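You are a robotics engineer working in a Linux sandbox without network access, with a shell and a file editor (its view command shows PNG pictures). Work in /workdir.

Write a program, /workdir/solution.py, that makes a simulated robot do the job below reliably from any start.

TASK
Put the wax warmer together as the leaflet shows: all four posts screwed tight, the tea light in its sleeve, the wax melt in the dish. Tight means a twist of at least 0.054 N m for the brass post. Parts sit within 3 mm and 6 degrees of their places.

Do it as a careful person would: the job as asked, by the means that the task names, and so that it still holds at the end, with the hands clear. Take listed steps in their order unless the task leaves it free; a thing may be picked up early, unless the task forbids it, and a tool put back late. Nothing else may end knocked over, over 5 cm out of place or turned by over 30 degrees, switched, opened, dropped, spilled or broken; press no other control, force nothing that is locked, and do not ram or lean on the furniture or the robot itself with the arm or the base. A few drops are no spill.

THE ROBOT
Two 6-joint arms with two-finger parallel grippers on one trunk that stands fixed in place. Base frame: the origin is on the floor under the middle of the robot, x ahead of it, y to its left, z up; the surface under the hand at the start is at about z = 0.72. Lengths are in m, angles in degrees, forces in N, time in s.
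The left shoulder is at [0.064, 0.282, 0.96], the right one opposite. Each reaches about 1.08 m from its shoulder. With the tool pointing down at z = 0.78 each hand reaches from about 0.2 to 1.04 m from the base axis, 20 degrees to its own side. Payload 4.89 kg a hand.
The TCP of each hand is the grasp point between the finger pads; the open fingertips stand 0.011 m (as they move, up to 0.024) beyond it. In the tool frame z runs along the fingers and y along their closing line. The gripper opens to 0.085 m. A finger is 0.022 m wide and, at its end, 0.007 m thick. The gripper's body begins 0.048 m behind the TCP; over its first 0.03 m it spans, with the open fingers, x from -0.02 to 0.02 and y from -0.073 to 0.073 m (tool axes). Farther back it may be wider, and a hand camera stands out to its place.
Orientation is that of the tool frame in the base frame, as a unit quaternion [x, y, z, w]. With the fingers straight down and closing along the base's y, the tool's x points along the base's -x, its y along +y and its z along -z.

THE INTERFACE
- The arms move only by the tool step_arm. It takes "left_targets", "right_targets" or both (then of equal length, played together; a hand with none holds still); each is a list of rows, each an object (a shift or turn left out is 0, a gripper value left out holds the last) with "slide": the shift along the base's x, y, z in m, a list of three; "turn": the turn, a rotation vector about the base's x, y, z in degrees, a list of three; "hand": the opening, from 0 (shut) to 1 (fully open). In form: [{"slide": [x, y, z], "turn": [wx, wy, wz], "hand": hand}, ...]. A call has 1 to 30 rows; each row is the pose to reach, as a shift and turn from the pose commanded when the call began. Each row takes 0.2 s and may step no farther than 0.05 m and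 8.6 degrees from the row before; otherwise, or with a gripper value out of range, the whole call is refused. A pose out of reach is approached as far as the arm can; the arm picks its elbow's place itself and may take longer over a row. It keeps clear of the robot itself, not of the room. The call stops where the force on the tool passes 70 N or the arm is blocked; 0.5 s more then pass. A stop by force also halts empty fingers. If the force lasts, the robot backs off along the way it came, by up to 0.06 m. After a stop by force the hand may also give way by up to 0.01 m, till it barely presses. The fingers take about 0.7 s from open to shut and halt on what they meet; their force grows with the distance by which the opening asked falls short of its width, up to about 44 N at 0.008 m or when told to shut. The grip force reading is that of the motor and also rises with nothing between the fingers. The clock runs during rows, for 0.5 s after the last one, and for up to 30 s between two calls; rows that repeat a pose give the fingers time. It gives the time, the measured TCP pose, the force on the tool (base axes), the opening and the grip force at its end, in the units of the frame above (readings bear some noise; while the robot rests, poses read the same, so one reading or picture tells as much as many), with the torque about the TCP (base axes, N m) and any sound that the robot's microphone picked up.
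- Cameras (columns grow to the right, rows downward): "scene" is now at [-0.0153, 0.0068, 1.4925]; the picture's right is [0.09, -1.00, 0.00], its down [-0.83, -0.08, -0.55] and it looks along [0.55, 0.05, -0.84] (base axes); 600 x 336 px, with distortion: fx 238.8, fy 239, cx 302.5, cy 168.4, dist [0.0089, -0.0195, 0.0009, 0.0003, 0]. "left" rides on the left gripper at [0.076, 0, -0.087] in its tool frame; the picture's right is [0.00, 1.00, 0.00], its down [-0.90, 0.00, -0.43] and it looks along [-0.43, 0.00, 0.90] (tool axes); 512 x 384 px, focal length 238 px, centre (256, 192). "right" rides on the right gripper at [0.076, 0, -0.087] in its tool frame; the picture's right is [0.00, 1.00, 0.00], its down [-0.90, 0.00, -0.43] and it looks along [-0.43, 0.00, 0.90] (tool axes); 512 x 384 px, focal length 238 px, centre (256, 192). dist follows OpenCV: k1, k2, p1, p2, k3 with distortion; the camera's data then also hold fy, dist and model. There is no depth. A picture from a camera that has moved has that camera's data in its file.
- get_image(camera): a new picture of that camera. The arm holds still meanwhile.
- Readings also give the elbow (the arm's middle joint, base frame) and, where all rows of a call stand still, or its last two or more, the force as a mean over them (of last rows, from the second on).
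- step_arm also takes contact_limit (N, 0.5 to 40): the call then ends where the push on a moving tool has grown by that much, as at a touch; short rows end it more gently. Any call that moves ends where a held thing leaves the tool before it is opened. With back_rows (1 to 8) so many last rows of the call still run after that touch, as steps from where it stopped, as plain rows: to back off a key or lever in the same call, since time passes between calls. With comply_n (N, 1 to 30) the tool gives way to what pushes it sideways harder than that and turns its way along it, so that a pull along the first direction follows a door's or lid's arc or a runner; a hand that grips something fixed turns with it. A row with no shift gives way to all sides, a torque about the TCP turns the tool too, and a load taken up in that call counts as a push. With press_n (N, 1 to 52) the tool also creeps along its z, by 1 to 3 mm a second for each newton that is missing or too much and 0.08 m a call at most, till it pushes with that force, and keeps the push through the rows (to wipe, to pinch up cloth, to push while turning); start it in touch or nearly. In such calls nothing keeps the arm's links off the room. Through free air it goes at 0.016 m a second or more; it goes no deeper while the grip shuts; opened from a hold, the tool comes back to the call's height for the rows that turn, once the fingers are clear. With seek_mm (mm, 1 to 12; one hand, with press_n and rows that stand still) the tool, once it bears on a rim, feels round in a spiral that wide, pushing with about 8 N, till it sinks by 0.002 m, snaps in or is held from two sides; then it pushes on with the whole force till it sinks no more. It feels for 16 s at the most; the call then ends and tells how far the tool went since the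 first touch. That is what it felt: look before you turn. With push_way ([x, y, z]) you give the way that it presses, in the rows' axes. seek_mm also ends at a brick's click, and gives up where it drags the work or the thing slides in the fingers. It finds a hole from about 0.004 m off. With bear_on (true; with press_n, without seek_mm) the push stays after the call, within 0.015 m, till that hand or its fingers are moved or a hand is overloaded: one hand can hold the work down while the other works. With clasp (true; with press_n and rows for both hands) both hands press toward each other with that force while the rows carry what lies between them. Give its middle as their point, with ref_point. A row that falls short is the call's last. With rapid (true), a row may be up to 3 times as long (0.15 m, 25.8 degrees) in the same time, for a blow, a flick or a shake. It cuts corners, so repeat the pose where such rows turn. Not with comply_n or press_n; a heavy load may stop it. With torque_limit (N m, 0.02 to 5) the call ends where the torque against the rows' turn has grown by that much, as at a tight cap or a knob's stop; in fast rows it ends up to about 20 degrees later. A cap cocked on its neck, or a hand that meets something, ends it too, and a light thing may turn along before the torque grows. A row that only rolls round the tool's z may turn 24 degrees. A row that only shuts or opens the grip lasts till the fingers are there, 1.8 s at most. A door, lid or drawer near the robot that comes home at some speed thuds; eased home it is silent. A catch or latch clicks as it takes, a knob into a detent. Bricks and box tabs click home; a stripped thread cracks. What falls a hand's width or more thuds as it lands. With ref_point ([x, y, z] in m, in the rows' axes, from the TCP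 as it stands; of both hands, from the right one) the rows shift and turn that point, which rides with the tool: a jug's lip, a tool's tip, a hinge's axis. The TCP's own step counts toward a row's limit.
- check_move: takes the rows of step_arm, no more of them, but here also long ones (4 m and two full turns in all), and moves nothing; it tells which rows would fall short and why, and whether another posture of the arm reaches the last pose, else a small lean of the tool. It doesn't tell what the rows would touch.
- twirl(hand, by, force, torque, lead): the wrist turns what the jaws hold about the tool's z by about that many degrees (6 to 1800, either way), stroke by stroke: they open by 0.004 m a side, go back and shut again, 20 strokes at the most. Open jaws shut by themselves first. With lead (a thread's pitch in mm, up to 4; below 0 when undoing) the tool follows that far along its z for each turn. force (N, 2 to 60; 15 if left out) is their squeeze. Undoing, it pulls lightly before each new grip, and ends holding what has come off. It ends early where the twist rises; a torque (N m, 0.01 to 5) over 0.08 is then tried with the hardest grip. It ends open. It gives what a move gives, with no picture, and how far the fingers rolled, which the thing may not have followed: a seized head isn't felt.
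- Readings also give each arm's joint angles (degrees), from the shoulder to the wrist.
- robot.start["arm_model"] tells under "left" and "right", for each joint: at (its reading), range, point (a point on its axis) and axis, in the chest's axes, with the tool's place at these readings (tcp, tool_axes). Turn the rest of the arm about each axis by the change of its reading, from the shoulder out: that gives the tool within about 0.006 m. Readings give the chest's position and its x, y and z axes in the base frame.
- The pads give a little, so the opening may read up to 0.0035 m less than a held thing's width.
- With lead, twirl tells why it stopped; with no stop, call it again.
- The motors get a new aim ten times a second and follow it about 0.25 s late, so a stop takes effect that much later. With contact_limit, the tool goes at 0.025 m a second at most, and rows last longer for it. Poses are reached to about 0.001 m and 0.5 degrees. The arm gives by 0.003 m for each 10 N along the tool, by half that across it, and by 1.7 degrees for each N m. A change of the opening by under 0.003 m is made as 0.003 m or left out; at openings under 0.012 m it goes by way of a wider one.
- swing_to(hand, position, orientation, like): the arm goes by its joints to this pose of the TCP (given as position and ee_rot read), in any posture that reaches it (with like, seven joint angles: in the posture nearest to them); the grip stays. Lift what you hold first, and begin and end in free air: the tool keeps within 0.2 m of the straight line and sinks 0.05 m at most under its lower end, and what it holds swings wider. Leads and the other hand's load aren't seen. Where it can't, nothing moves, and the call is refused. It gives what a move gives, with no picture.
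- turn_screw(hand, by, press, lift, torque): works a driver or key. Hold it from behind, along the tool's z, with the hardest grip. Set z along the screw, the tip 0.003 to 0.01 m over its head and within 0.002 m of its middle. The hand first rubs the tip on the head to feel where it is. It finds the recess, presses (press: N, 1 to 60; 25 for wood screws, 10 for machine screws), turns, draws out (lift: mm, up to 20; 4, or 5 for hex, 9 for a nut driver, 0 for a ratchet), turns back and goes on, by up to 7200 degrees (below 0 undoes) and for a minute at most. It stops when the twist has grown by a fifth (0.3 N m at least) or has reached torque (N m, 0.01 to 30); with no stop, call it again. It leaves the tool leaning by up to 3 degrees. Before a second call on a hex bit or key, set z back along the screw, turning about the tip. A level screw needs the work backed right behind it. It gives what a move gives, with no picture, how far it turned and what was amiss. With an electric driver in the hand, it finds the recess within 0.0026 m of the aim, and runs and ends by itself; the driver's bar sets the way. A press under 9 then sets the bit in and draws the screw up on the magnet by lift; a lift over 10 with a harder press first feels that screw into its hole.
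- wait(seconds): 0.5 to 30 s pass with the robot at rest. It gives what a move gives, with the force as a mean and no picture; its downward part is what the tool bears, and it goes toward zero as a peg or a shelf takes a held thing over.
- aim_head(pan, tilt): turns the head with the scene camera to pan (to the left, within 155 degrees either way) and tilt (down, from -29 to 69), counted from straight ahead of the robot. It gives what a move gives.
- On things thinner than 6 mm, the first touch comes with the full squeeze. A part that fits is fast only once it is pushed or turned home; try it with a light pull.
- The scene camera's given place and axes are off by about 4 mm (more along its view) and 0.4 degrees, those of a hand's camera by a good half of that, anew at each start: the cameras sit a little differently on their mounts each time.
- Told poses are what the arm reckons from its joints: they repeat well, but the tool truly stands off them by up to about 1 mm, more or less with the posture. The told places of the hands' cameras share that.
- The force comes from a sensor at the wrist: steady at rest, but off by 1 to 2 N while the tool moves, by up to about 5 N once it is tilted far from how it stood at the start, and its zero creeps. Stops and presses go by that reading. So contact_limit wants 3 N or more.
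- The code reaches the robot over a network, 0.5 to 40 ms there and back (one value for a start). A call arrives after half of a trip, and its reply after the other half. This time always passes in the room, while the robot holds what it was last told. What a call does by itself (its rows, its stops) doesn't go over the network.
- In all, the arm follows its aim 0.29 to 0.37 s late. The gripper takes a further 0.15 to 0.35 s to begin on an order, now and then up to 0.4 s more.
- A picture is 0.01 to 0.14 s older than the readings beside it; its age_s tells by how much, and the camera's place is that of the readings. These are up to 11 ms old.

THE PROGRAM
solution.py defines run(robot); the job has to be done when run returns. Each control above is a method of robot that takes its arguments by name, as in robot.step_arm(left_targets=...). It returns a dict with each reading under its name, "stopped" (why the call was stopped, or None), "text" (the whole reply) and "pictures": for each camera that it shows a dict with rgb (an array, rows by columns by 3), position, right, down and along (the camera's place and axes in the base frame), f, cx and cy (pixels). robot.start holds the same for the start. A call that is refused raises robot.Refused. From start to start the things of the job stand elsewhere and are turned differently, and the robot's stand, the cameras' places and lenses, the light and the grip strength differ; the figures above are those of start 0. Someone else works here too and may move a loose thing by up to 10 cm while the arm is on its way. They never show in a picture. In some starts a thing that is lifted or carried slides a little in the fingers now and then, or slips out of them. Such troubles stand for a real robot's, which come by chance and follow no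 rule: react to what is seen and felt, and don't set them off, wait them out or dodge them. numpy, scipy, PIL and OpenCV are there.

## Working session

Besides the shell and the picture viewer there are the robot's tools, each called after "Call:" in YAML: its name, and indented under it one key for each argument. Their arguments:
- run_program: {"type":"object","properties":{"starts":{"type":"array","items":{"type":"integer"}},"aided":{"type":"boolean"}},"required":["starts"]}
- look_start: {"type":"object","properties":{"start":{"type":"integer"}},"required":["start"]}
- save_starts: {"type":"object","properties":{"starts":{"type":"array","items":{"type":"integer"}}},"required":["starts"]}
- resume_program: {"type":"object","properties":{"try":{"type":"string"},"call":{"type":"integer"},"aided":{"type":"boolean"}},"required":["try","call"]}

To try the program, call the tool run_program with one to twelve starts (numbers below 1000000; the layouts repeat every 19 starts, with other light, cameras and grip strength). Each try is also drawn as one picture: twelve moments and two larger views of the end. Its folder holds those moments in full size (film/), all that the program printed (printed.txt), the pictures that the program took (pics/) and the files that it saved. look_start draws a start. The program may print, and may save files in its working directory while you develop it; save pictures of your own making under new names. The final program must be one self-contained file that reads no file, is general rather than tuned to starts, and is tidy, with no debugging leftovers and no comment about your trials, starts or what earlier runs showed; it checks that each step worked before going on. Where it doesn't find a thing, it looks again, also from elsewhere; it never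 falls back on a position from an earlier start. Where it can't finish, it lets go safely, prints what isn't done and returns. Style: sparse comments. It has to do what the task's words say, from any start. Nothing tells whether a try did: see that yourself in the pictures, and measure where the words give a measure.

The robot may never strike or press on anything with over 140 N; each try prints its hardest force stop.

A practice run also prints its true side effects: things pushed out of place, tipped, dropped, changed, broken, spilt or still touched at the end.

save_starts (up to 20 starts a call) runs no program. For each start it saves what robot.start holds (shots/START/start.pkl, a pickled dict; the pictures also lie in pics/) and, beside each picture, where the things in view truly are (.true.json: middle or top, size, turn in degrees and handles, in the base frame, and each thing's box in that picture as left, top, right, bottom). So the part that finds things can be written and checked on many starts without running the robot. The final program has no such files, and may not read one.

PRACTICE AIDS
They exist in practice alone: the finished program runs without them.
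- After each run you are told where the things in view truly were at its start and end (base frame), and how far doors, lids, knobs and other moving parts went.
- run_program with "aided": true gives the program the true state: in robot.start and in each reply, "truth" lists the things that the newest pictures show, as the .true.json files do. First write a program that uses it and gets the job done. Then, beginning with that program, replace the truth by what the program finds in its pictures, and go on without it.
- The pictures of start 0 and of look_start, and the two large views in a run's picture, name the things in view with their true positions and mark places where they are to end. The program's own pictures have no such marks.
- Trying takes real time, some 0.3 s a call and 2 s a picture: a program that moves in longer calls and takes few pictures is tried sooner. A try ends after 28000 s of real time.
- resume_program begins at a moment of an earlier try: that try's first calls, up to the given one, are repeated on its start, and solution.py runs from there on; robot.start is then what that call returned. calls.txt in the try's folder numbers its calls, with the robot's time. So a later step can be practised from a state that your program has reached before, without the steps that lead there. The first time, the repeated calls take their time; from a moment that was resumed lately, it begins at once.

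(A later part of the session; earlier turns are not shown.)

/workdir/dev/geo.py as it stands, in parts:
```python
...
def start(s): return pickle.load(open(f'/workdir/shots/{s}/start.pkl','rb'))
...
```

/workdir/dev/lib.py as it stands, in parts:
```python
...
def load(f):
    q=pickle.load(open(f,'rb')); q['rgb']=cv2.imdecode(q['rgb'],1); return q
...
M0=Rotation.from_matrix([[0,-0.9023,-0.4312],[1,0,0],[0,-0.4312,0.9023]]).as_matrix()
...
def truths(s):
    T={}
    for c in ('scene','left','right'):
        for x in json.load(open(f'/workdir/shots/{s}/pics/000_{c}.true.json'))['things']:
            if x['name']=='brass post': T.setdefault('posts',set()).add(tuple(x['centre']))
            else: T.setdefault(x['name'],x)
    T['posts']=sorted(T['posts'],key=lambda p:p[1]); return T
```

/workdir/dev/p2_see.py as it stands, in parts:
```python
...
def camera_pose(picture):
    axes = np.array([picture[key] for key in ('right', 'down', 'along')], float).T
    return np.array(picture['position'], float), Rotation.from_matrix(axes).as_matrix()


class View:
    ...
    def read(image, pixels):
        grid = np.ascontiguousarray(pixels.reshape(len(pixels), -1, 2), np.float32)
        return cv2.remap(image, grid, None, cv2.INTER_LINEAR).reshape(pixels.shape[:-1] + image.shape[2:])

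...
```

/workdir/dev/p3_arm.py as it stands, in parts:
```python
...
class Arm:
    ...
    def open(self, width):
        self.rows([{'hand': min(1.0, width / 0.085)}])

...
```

```bash
cd /workdir && cat dev/lib.py && cat /tmp/t10.py && cat dev/pk.py && ls runs shots dev
```

```text
import sys,glob,os,pickle
D='/workdir/dev/'
for f in ('p1_core.py','p2_see.py','p3_arm.py'): exec(compile(open(D+f).read(),f,'exec'))
np.set_printoptions(precision=2,suppress=True,linewidth=200)
def load(f):
    q=pickle.load(open(f,'rb')); q['rgb']=cv2.imdecode(q['rgb'],1); return q
def blockers(q):
    st=q['state']; A=Rotation.from_quat(st['right_ee_rot']).as_matrix(); S=hand_spheres(st['right_gripper_width'])
    S=S[S[:,2]>-0.09]
    return np.c_[st['right_position']+S[:,:3]@A.T,S[:,3]*1.3]
def view(f,mount=np.zeros(6)):
    q=load(f)
    if 'scene' in f: v=View(q)
    else:
        st=q['state']; A=Rotation.from_quat(st['right_ee_rot']).as_matrix(); C=A@M0
        v=View(q,(st['right_position']+A@[0.076,0,-0.087]+C@mount[:3],C@turn(mount[3:])),blockers(q))
    v.q=q; v.f=f; return v
M0=Rotation.from_matrix([[0,-0.9023,-0.4312],[1,0,0],[0,-0.4312,0.9023]]).as_matrix()
def tr(v,n): 
    return [t for t in v.q['truth'] if t['name']==n]
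def draw(v,things,cover=(),s=3,h=80,txt=''):
    im=cv2.resize(v.q['rgb'][...,::-1],None,fx=s,fy=s,interpolation=cv2.INTER_CUBIC).copy()
    for t in things:
        P,px,n=v.outline(t,cover)
        for p in px: cv2.circle(im,tuple(int(x) for x in ((p+.5)*s-.5)*16),12,(0,255,0),-1,cv2.LINE_AA,4)
    c=v.project(things[0].at([0,0,0.02]))*s
    im=cv2.getRectSubPix(im,(2*h*s,2*h*s),(float(np.clip(c[0],0,im.shape[1])),float(np.clip(c[1],0,im.shape[0]))))[::-1,::-1].copy()
    cv2.putText(im,txt,(3,14),0,0.45,(0,255,255),1); return im
def sheet(ims,cols,out='/tmp/a.png'):
    ims=list(ims)
    while len(ims)%cols: ims.append(ims[0]*0)
    cv2.imwrite(out,np.vstack([np.hstack(ims[i:i+cols]) for i in range(0,len(ims),cols)]))
Hs=HOLES
def base_shape(): return MODELS['base']._replace(shape=MODELS['base'].shape+[(*h[:2],r,0.0202,0.0202) for h in Hs for r in (0.0025,0.005)])
def mount_of(R,show=False):
    vs=[view(f) for f in sorted(glob.glob(f'runs/{R}/*cal.pkl'))]
    b=tr(vs[0],'warmer base')[0]
    T=Thing(base_shape(),np.r_[b['centre'][:2],0.72],spin(rad(b['yaw']+45)))
    S=[(v,v.fit(v.scan(T,0.01,rad([-2,0,2])),(0.01,0.01,0.005,0.2))) for v in vs]
    m,B,e=calibrate(S)
    if show:
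        print(R,m[:3]*1000,np.degrees(m[3:]),(B.position-T.position)*1000,e)
        for v in vs:
            v=view(v.f,m); t=v.fit(B,(0.01,0.01,0.005,0.2)); print('    ',(t.position-B.position)*1000)
    return m
RUNS=('010_start0','012_start3','012_start11','012_start16')
RK={'010_start0':(0.59,0.337),'012_start3':(0.64,0.287),'012_start11':(0.64,0.387),'012_start16':(0.69,0.287)}
ZB={'010_start0':-1.07,'012_start3':-.76,'012_start11':-.59,'012_start16':-.97}
def post(x,y,z,lo=0): return [(x,y,0.006,z+max(lo,0.008),z+0.081),(x,y,0.003,z+0.081,z+0.087)]
import json
def shot(s,cam):
    d=pickle.load(open(f'/workdir/shots/{s}/start.pkl','rb')); q=dict(d['pictures'][cam]); q['truth']=json.load(open(f'/workdir/shots/{s}/pics/000_{cam}.true.json'))['things']
    B=np.zeros((0,4))
    if cam!='scene':
        A=Rotation.from_quat(d[cam+'_ee_rot']).as_matrix(); S=hand_spheres(0.085); S=S[S[:,2]>-0.09]; B=np.c_[d[cam+'_position']+S[:,:3]@A.T,S[:,3]*1.3]
    v=View(q,None,B); v.q=q; v.f=f'{s}{cam}'; return v
def truths(s):
    T={}
    for c in ('scene','left','right'):
        for x in json.load(open(f'/workdir/shots/{s}/pics/000_{c}.true.json'))['things']:
            if x['name']=='brass post': T.setdefault('posts',set()).add(tuple(x['centre']))
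            else: T.setdefault(x['name'],x)
    T['posts']=sorted(T['posts'],key=lambda p:p[1]); return T
exec(open('/workdir/dev/lib.py').read())
import time
M=pickle.load(open('/tmp/M.pkl','rb'))
N={'base':'warmer base','tea light':'tea light','sleeve':'amber glass sleeve','top ring':'top ring','dish':'melt dish','wax melt':'wax melt'}
V=[(int(R[9:]),view(f,M[R])) for R in RUNS[1:] for f in sorted(glob.glob(f'runs/{R}/*.pkl'))[:3]]+[(s,shot(s,'scene')) for s in range(19)]
for s,v in V:
    T=truths(s); t0=time.time(); rk=np.mean(T['posts'][-1:],0)-[0,0.072,0]; m=MODELS['rack']
    def rep(c,p): 
        k=[i for i,t in enumerate(c) if gap(t.position,p)<0.02]
        oth=max([t.support for i,t in enumerate(c) if i not in k],default=0)
        return ('%d:%2.0fmm %.2f/%.2f'%(k[0],gap(c[k[0]].position,p)*1000,c[k[0]].support,oth) if k else '  MISS    /%.2f'%oth).ljust(17)
    c=v.spot(m,lattice(np.arange(0.45,0.95,0.005),np.arange(-0.1,0.5,0.005),0.72),[(np.eye(3),m.face.mean(0)[2])]); o=rep(c,rk)
    m=MODELS['leaflet']; c=v.spot(m,lattice(rk[0]+np.arange(0.04,0.18,0.004),rk[1]+np.arange(-0.3,0.05,0.004),0.72),[(spin(a),m.face.mean(0)[2]) for a in rad(np.arange(-8,9,2))],1)
    L=T.get('wax warmer leaflet')
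    if L and c:
        foot=np.r_[L['centre'][:2],0.72]-0.094*way(rad(L['yaw']+90)); o+='leaf %2.0f %2.0f %2.0f %.2f | '%(*(c[0].position-foot)[:2]*1000,np.degrees(c[0].yaw)-L['yaw']-90,c[0].support)
    else: o+='leaf ?  %.2f        | '%(c[0].support if c else 0)
    if c: v.hide(c[0].at(lattice(0,[-0.21,0.21],[0,0.3])@SHEET.T))
    for n,tn in N.items():
        m=MODELS[n]; c=v.spot(m,lattice(rk[0]+np.arange(-0.33,0.2,0.004),rk[1]+np.arange(-0.62,0.15,0.004),0.72),[(np.eye(3),m.face.mean(0)[2])])
        o+=rep(c,T[tn]['centre']) if tn in T else '?'
    print(v.f[-12:].ljust(12),o,'%.1fs'%(time.time()-t0))
import sys,pickle,cv2,numpy as np
def load(f):
    q=pickle.load(open(f,'rb')); q['rgb']=cv2.imdecode(q['rgb'],1); return q
if __name__=='__main__':
    out,cols,sc=sys.argv[1],int(sys.argv[2]),float(sys.argv[3]); ims=[]
    for f in sys.argv[4:]:
        im=load(f)['rgb'][::-1,::-1,::-1].copy(); im=cv2.resize(im,None,fx=sc,fy=sc,interpolation=cv2.INTER_CUBIC)
        cv2.putText(im,f.split('/')[-1][:-4],(5,18),0,0.55,(0,255,255),1); ims.append(im)
    while len(ims)%cols: ims.append(ims[0]*0)
    cv2.imwrite(out,np.vstack([np.hstack(ims[i:i+cols]) for i in range(0,len(ims),cols)]))
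dev:
a1.py
a2.py
base0.py
e1.py
e2.py
e3.py
e4.py
e5.py
e6.py
e7.py
geo.py
last.sh
lib.py
m1.py
mont.py
p1_core.py
p2_see.py
p3_arm.py
pk.py
v5.py

runs:
002_start0
003_start0
004_start0
005_start0
006_start0
007_start0
008_start0
009_start0
010_start0
011_start0
012_start11
012_start16
012_start3
013_start11

shots:
0
1
10
11
12
13
14
15
16
17
18
2
3
4
5
6
7
8
9
```

View /workdir/start0/pics/000_scene.png

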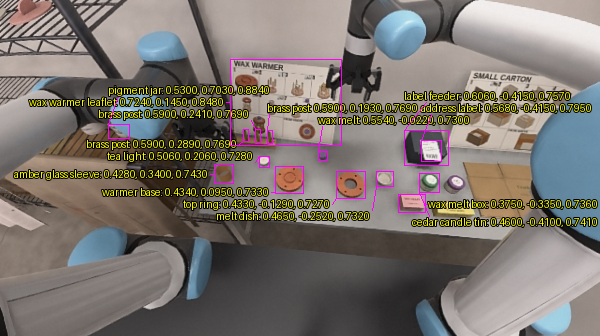

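```bash
cd /workdir && ls runs/012_start11 | head -150 | tr '\n' ' '; cat runs/012_start11/printed.txt | head -100; python3 - <<'E'
exec(open('/workdir/dev/lib.py').read())
N={'base':'warmer base','tea':'tea light','slv':'amber glass sleeve','ring':'top ring','dish':'melt dish','melt':'wax melt'}
for s in range(19):
    T=truths(s); rk=np.array(T['posts'][-1])-[0,0.072,0]
    L=T.get('wax warmer leaflet')
    print(s,rk[:2],len(T['posts']),' '.join(f"{k}({(T[n]['centre'][0]-rk[0])*100:.0f},{(T[n]['centre'][1]-rk[1])*100:.0f})" if n in T else k+'?' for k,n in N.items()), 'leaf',(np.array(L['centre'][:2])-rk[:2])*100 if L else None, L and L['yaw'])
E
```

```text
000_scene.pkl 001_survey.pkl 002_scene.pkl 003_cal.pkl 004_cal.pkl 005_cal.pkl 006_cal.pkl 007_rack.pkl 008_liftpost.pkl 009_carrypost.pkl 010_overhole.pkl 011_beforetwirl.pkl 012_tight.pkl 013_rack.pkl 014_liftpost.pkl 015_carrypost.pkl 016_overhole.pkl 017_beforetwirl.pkl 018_tight.pkl 019_rack.pkl 020_liftpost.pkl 021_carrypost.pkl 022_overhole.pkl 023_beforetwirl.pkl 024_tight.pkl 025_rack.pkl 026_liftpost.pkl 027_carrypost.pkl 028_overhole.pkl 029_beforetwirl.pkl 030_tight.pkl 031_seetealight.pkl 032_neartealight.pkl 033_griptealight.pkl 034_lifttealight.pkl 035_stagetealight.pkl 036_stagedtealight.pkl 037_seetealight.pkl 038_neartealight.pkl 039_griptealight.pkl 040_lifttealight.pkl 041_carrytealight.pkl 042_overtealight.pkl 043_downtealight.pkl 044_placedtealight.pkl 045_seesleeve.pkl 046_nearsleeve.pkl 047_gripsleeve.pkl 048_liftsleeve.pkl 049_carrysleeve.pkl 050_oversleeve.pkl 051_downsleeve.pkl 052_placedsleeve.pkl 053_seetopring.pkl 054_neartopring.pkl 055_griptopring.pkl 056_lifttopring.pkl 057_carrytopring.pkl 058_overtopring.pkl 059_downtopring.pkl 060_placedtopring.pkl 061_seedish.pkl 062_neardish.pkl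 063_gripdish.pkl 064_liftdish.pkl 065_carrydish.pkl 066_overdish.pkl 067_downdish.pkl 068_placeddish.pkl 069_seewaxmelt.pkl 070_nearwaxmelt.pkl 071_gripwaxmelt.pkl 072_liftwaxmelt.pkl 073_carrywaxmelt.pkl 074_overwaxmelt.pkl 075_downwaxmelt.pkl 076_placedwaxmelt.pkl calls.txt film film.png pics printed.txt solution.py     grasp [70. 30.] free 0.025
    inhand lift post [10.   0.2 29.1] tilt 0 w 0.0119 25.8 30.4
    inhand carry post [ 9.9 -0.1 28.7] tilt 1 w 0.0119 25.7 32.9
    inhand over hole [ 9.7 -0.  29.2] tilt 0 w 0.0119 26.4 38.3
  post 0 depth 5.0 True [-0.6, 0.2, 1.9]
  twirled [(322, False, 10), (644, False, 21), (966, False, 31), (1288, False, 44), (1424, True, 54), [0.06, 0.08, 0.07]] -109.0 -109.0
    grasp [70. 30.] free 0.025
    inhand lift post [10.7 -0.3 30.1] tilt 0 w 0.0119 25.7 117.6
    inhand carry post [10.8 -0.1 29.9] tilt 1 w 0.0119 25.7 119.9
    inhand over hole [11.3 -0.1 29.6] tilt 0 w 0.0119 25.6 125.2
  post 1 depth 4.6 True [-0.1, 0.6, 2.7]
  twirled [(321, False, 8), (644, False, 19), (966, False, 29), (1287, False, 40), (1403, True, 51), [0.01, 0.0, 0.0], (1421, True, 55), [0.07, 0.07, 0.07]] -109.0 -110.0
    grasp [70. 30.] free 0.025
    inhand lift post [10.3 -0.6 30.3] tilt 1 w 0.0119 25.9 209.3
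    inhand carry post [10.3 -0.2 30.4] tilt 0 w 0.0119 25.7 212.0
    inhand over hole [10.4 -0.2 30.2] tilt 0 w 0.0119 25.7 213.7
  post 2 depth 4.1 True [-0.7, 0.7, 2.2]
  twirled [(322, False, 10), (644, False, 20), (966, False, 31), (1288, False, 43), (1423, True, 55), [0.05, 0.05, 0.07]] -110.0 -111.0
    grasp [45. 30.] free 0.030
    inhand lift post [ 9.9 -0.1 29.2] tilt 0 w 0.0119 25.6 296.7
    inhand carry post [10.1 -0.3 29.4] tilt 0 w 0.0119 25.9 301.8
    inhand over hole [ 9.7 -0.4 29.3] tilt 0 w 0.0119 25.8 307.2
  post 3 depth 4.5 True [-1.6, 0.7, 3.0]
  twirled [(321, False, 11), (643, False, 23), (965, False, 34), (1287, False, 44), (1427, True, 55), [0.06, 0.07, 0.07]] -111.0 -110.0
    grasp [40. 35.] free -0.024
    inhand grip tea light [ 3.2 -0.8 20. ] tilt 0 w 0.0382 25.7 388.1
    inhand lift tea light [ 2.5 -0.2 20.5] tilt 1 w 0.0382 25.5 390.1
    inhand stage tea light [ 2.9 -0.3 20.1] tilt 1 w 0.0382 25.8 394.2
    grasp [80.  0.] free 0.032
    inhand grip tea light [-1.   0.1 21.6] tilt 0 w 0.0374 25.9 408.9
    inhand lift tea light [ 0.  -0.  27.2] tilt 0 w 0.0374 25.8 411.0
    inhand carry tea light [-0.3  0.6 26.5] tilt 0 w 0.0374 25.5 414.3
    inhand over tea light [-1.   0.1 26.8] tilt 0 w 0.0374 25.5 424.1
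   tea light short 5.3 True [1.2, 0.2, 0.8]
    inhand down tea light [-0.  -0.1 27.1] tilt 0 w 0.0374 25.8 426.1
   placed tea light [0. 0. 0.] 0 [0.74, 0.756]
    grasp [50.  0.] free 0.065
    inhand grip sleeve [ 0.3 -0.1 24.6] tilt 0 w 0.0533 25.5 439.4
    inhand lift sleeve [-0.1 -0.3 24.4] tilt 0 w 0.0533 25.2 441.4
    inhand carry sleeve [ 0.  -0.1 24.2] tilt 0 w 0.0533 25.9 445.3
    inhand over sleeve [ 0.1  0.3 25.1] tilt 0 w 0.0533 26.0 454.6
   sleeve short 0.3 True [0.7, 0.6, 1.0]
    inhand down sleeve [ 0.3 -0.1 24.9] tilt 0 w 0.0533 25.5 458.9
   placed sleeve [0. 0. 0.] 0 [0.74, 0.786]
    grasp [94.  0.] free 0.034
    inhand grip top ring [  0.2 -35.9  16.9] tilt 0 w 0.031 25.8 471.1
    inhand lift top ring [  0.2 -36.3  17.9] tilt 0 w 0.031 26.0 473.2
    inhand carry top ring [  0.3 -36.8  17.7] tilt 1 w 0.031 25.6 476.7
    inhand over top ring [  0.  -36.5  17.4] tilt 0 w 0.031 26.3 479.7
   top ring short -0.3 True [1.2, 0.3, -1.4]
    inhand down top ring [ -0.1 -36.7  17.8] tilt 0 w 0.031 25.9 482.8
   placed top ring [0. 0. 0.] 0 [0.812, 0.827]
    grasp [40.  0.] free 0.026
    inhand grip dish [ 0.1 -0.3 16.6] tilt 0 w 0.0576 25.4 495.2
    inhand lift dish [-0.5 -0.6 16.8] tilt 0 w 0.0576 25.6 497.3
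    inhand carry dish [-0.1 -0.3 16.6] tilt 0 w 0.0576 25.3 502.0
    inhand over dish [ 0.1 -0.  17. ] tilt 0 w 0.0576 25.5 506.0
   dish short -2.7 True [0.9, 1.0, 1.0]
    inhand down dish [-0.1 -0.2 17. ] tilt 0 w 0.0576 25.3 509.2
   placed dish [0. 0. 0.] 0 [0.819, 0.843]
    grasp [30.  0.] free 0.045
    inhand grip wax melt [ 0.  -0.1 24.3] tilt 0 w 0.0317 25.3 521.1
    inhand lift wax melt [ 0.8  0.4 24.1] tilt 0 w 0.0317 25.5 523.1
    inhand carry wax melt [ 0.9 -0.5 24.7] tilt 0 w 0.0317 25.8 527.4
    inhand over wax melt [ 0.6  0.2 24.5] tilt 1 w 0.0317 25.8 533.6
   wax melt short 1.6 True [1.0, 1.0, 1.5]
    inhand down wax melt [ 0.1 -0.2 24.5] tilt 0 w 0.0317 25.5 537.4
   placed wax melt [0. 0. 0.] 0 [0.833, 0.853]




0 [0.59 0.27] 4 base(-16,-17) tea(-8,-6) slv(-16,8) ring(-16,-39) dish(-12,-52) melt(-4,-29) leaf [ 13.4 -12. ] -94.0
1 [0.64 0.27] 4 base(-22,-35) tea(-8,-9) slv(-16,-23) ring(-7,-35) dish(-11,-55) melt(-17,-14) leaf [ 15.  -15.7] -88.0
2 [0.64 0.21] 4 base(-13,-21) tea(-10,6) slv(-11,-4) ring(-7,-44) dish(-22,-34) melt(-5,-34) leaf [ 15.5 -19.9] -90.0
3 [0.64 0.21] 4 base(-17,-17) tea(-5,-7) slv(11,10) ring(-12,-37) dish(-4,-18) melt(-27,-37) leaf [ 15.7 -20. ] -91.0
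4 [0.59 0.21] 4 base(-16,-23) tea(-22,-12) slv(-10,-10) ring(-10,-39) dish(-26,-39) melt(1,-45) leaf [ 16.2 -18.5] -89.0
5 [0.64 0.21] 4 base(-19,-14) tea(-17,8) slv(-22,-2) ring(-11,-47) dish(-12,-28) melt(-24,-36) leaf [ 15.3 -22.1] -92.0
6 [0.64 0.27] 4 base(-5,-20) tea(-13,8) slv(-14,-6) ring(-8,-40) dish(-21,-27) melt(-21,-38) leaf [ 15.7 -18.5] -89.0
7 [0.79 0.21] 4 base(-23,-9) tea(-18,5) slv(-10,-4) ring(-9,-27) dish(-21,-38) melt(-11,-37) leaf None None
8 [0.69 0.27] 4 base(-17,-45) tea(-19,7) slv(-1,-30) ring(-2,-45) dish(-13,-20) melt(-9,-34) leaf None None
9 [0.64 0.21] 4 base(-6,-23) tea(-24,9) slv(-8,-5) ring(-5,-40) dish(-25,-33) melt(-19,-22) leaf [ 14.4 -21.8] -86.0
10 [0.74 0.21] 4 base(-18,-30) tea(-22,-8) slv(-23,3) ring(-3,-30) dish(-9,-15) melt(-8,-47) leaf [ 15.6 -20. ] -90.0
11 [0.64 0.32] 4 base(-9,-18) tea(7,8) slv(-12,3) ring(-7,-34) dish(-21,-46) melt(-23,-38) leaf [ 15.2 -17.1] -88.0
12 [0.64 0.32] 4 base(-10,-13) tea(-4,-32) slv(-21,-1) ring(-8,-48) dish(-17,-32) melt(-27,-41) leaf [ 14.7 -26.3] -94.0
13 [0.69 0.27] 4 base(-15,-16) tea(-21,-31) slv(-12,1) ring(-4,-30) dish(-24,-46) melt(-11,-44) leaf [ 15.4 -22.1] -88.0
14 [0.59 0.21] 4 base(-19,-14) tea(9,4) slv(-11,2) ring(-15,-47) dish(-5,-36) melt(-18,-36) leaf [ 14.1 -23.7] -95.0
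15 [0.69 0.27] 4 base(-24,-27) tea(-2,-17) slv(-12,-10) ring(-5,-36) dish(-12,-49) melt(-10,-22) leaf [ 15.3 -16.8] -90.0
16 [0.69 0.21] 4 base(-3,-16) tea(-16,-12) slv(-11,1) ring(-4,-50) dish(-21,-31) melt(-16,-51) leaf [ 15.6 -20. ] -90.0
17 [0.59 0.32] 4 base(-7,-20) tea(-18,-3) slv(-8,1) ring(-5,-37) dish(-16,-40) melt(-24,-32) leaf [ 14.8 -21.1] -91.0
18 [0.59 0.32] 4 base(-15,-19) tea(-21,3) slv(9,8) ring(-11,-41) dish(-24,-35) melt(-19,-52) leaf [ 15.4 -22.6] -91.0
```

```bash
cd /workdir && R=runs/012_start11; python3 dev/pk.py /tmp/a.png 4 0.8 $R/001*.pkl $R/007*.pkl $R/008*.pkl $R/009*.pkl $R/011*.pkl $R/031*.pkl $R/041*.pkl $R/044*.pkl $R/049*.pkl $R/052*.pkl $R/057*.pkl $R/060*.pkl $R/065*.pkl $R/068*.pkl $R/073*.pkl $R/076*.pkl; python3 dev/pk.py /tmp/b.png 1 2 $R/002*.pkl
```

```text
(no output)
```

View /tmp/a.png

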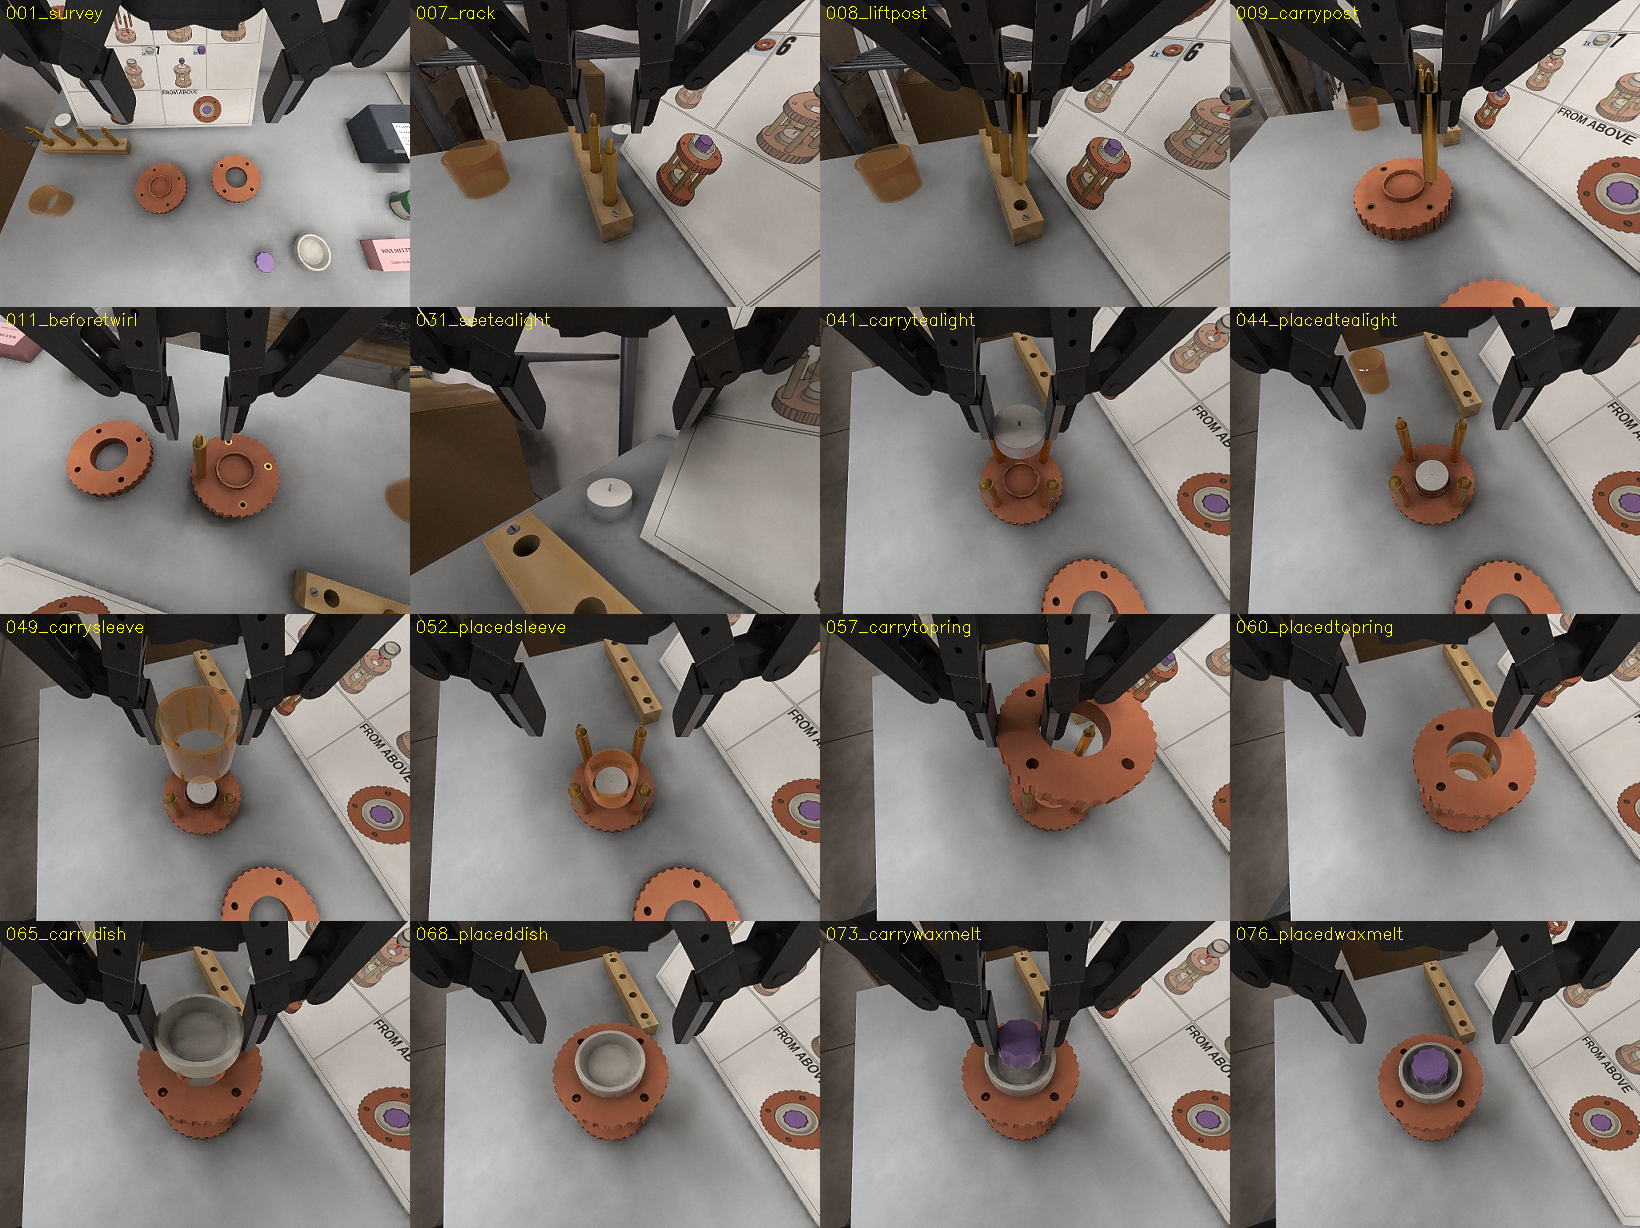

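View /tmp/b.png

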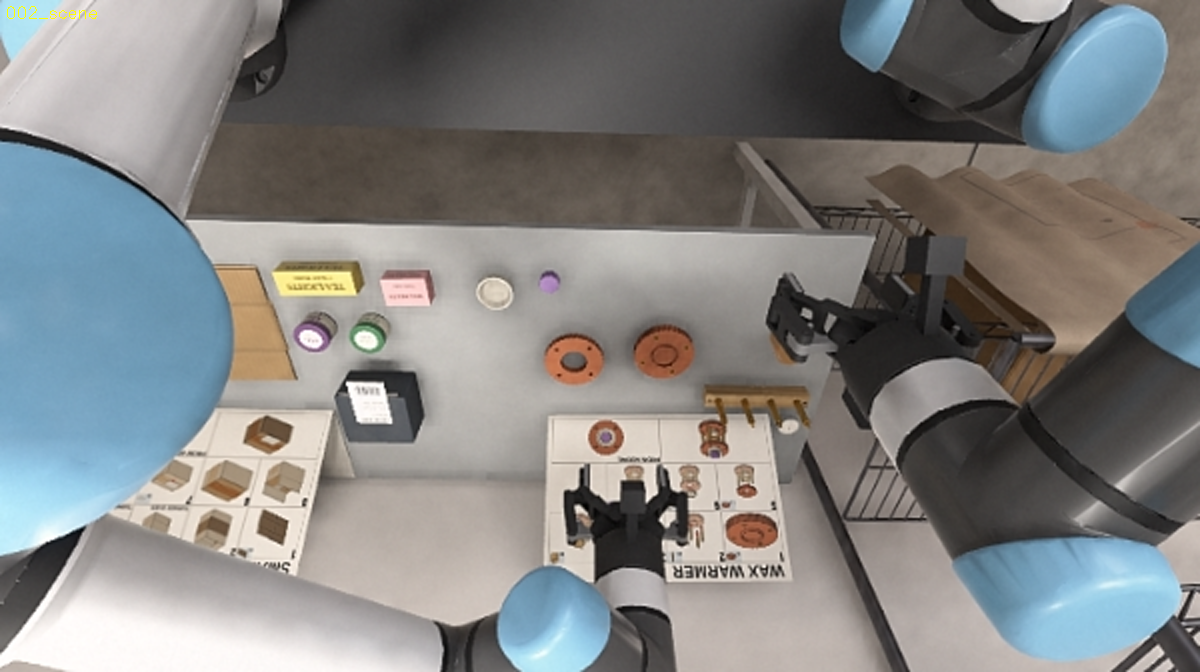

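```bash
cd /workdir && python3 - <<'E'
exec(open('/workdir/dev/lib.py').read())
import collections
C=collections.defaultdict(list)
for s in range(19):
    T=truths(s); rk=np.array(T['posts'][-1])-[0,0.072,0]
    for n,t in T.items():
        if n!='posts': C[n].append(np.r_[(np.array(t['centre'])-rk)[:2],t.get('yaw',0)/1000,t['size']])
    d=pickle.load(open(f'/workdir/shots/{s}/start.pkl','rb')); A=Rotation.from_quat(d['right_ee_rot']).as_matrix(); p,ax=camera_pose(d['pictures']['right'])
    if s<8: print(s,d['right_position'],d['left_position'],((p-d['right_position'])@A-[0.076,0,-0.087])*1000,Rotation.from_matrix(M0.T@A.T@ax).as_rotvec(degrees=True),np.ptp(np.array(T['posts'])[:,0]))
for n,v in C.items():
    v=np.array(v)*1000; print(n.ljust(22),len(v),v.min(0)[:3],v.max(0)[:3],v[0,3:])
M=pickle.load(open('/tmp/M.pkl','rb'))
for k,m in M.items(): print(k,m[:3]*1000,np.degrees(m[3:]))
E
```

```text
0 [0.5546, -0.0808, 1.0244] [0.3702, 0.295, 0.9763] [-2.    1.25 -1.3 ] [0.06 0.02 0.02] 0.0
1 [0.623, -0.1782, 1.0462] [0.4239, 0.2131, 1.0596] [-2.5  0.2 -0.9] [ 0.05  0.01 -0.03] 0.0
2 [0.6303, -0.202, 0.9718] [0.4173, 0.2242, 1.0626] [ 1.1 -0.9 -0.7] [-0.01  0.04  0.05] 0.0
3 [0.5484, -0.1126, 1.0022] [0.3997, 0.2552, 0.9936] [-2.4  0.5 -1. ] [ 0.15 -0.08 -0.07] 0.0
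4 [0.5526, -0.0924, 1.0268] [0.3825, 0.2806, 1.0654] [-0.7   1.58 -0.6 ] [ 0.11 -0.03 -0.03] 0.0
5 [0.5563, -0.0697, 1.06] [0.3726, 0.293, 1.0239] [ 0.39 -1.93 -1.  ] [ 0.06 -0.01 -0.09] 0.0
6 [0.5522, -0.0966, 1.0172] [0.3671, 0.3004, 1.0513] [ 0.62  1.32 -1.16] [ 0.16 -0.01 -0.  ] 0.0Traceback (most recent call last):
  File "<stdin>", line 7, in <module>
KeyError: 'size'
```

```bash
cd /workdir && python3 - <<'E'
exec(open('/workdir/dev/lib.py').read())
import collections
C=collections.defaultdict(list)
for s in range(19):
    T=truths(s); rk=np.array(T['posts'][-1])-[0,0.072,0]
    for n,t in T.items():
        if n!='posts' and 'size' in t: C[n].append(np.r_[(np.array(t['centre'])-rk)[:2],t.get('yaw',0)/1000,t['size']])
    d=pickle.load(open(f'/workdir/shots/{s}/start.pkl','rb'))
    if s>6: print(s,d['right_position'],d['left_position'],np.round(np.ptp(np.array(T['posts'])[:,0]),4))
for n,v in C.items():
    v=np.array(v)*1000; print(n.ljust(22),len(v),v.min(0)[:3],v.max(0)[:3],v[0,3:])
M=pickle.load(open('/tmp/M.pkl','rb'))
for k,m in M.items(): print(k,M0@m[:3]*1000,np.degrees(m[3:]))
E
```

```text
7 [0.5478, -0.1184, 1.0649] [0.4897, 0.3825, 1.0539] 0.0
8 [0.6206, -0.223, 0.994] [0.4763, 0.2958, 1.0712] 0.0
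9 [0.6312, -0.2171, 1.0041] [0.4195, 0.2216, 1.0144] 0.0
10 [0.5435, -0.1387, 1.0452] [0.3809, 0.2826, 0.9718] 0.0
11 [0.5599, -0.0215, 1.0596] [0.4255, 0.3647, 0.9865] 0.0
12 [0.5937, -0.0566, 1.0015] [0.4254, 0.3648, 0.9616] 0.0
13 [0.6459, -0.0463, 0.9697] [0.5137, 0.3696, 1.0515] 0.0
14 [0.5559, -0.073, 1.0139] [0.3242, 0.2118, 1.0713] 0.0
15 [0.615, -0.0957, 1.0457] [0.4978, 0.3406, 1.0278] 0.0
16 [0.5796, -0.1452, 1.0374] [0.377, 0.2877, 1.0058] 0.0
17 [0.5553, -0.0759, 1.0241] [0.4171, 0.3758, 1.0302] 0.0
18 [0.5603, -0.0141, 1.0282] [0.3035, 0.3654, 0.971] 0.0
warmer base            19 [-239. -446. -175.] [-35. -94. 176.] [104. 104.  26.]
tea light              19 [-241. -317. -176.] [ 86.  91. 171.] [38. 38. 16.]
amber glass sleeve     19 [-232. -305. -173.] [109.  98. 174.] [54. 54. 46.]
top ring               19 [-157. -495. -180.] [ -18. -273.  174.] [104. 104.  15.]
melt dish              19 [-256. -554. -128.] [ -42. -155.  170.] [58. 58. 24.]
wax melt               19 [-273. -517. -147.] [   9. -143.  177.] [32. 32. 20.]
wax warmer leaflet     17 [ 134. -263.  -95.] [ 162. -120.  -86.] [420. 188. 257.]
address label          17 [ -22. -680.  -90.] [ -22. -680.  -90.] [60. 90.  0.]
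wax melt box           17 [-215. -600.  -88.] [-215. -600.  -88.] [70. 48. 32.]
label feeder           12 [  16. -680.  -90.] [  16. -680.  -90.] [120. 118.  75.]
cedar candle tin       10 [-130. -675.  -90.] [-130. -675.  -90.] [56. 56. 42.]
pigment jar            8 [-60. 438. -90.] [-60. 438. -90.] [84. 84. 98.]
fig candle tin         3 [-130. -765.  -90.] [-130. -765.  -90.] [56. 56. 42.]
lid                    7 [-60. 438. -90.] [-60. 438. -90.] [72. 71. 15.]
knobbed pot lid        4 [-110.  385.  -15.] [-110.  385.  -15.] [95. 95. 33.]
tea light box          1 [-230. -735.  -88.] [-230. -735.  -88.] [120.  42.  36.]
010_start0 [-0.25  0.45  1.65] [-0.13 -0.05 -0.11]
012_start3 [-0.71  1.48 -1.09] [-0.11  0.18  0.05]
012_start11 [ 3.14 -3.43 -3.02] [ 0.05 -0.08 -0.06]
012_start16 [ 2.58 -1.68 -0.56] [ 0.    0.05 -0.  ]
```

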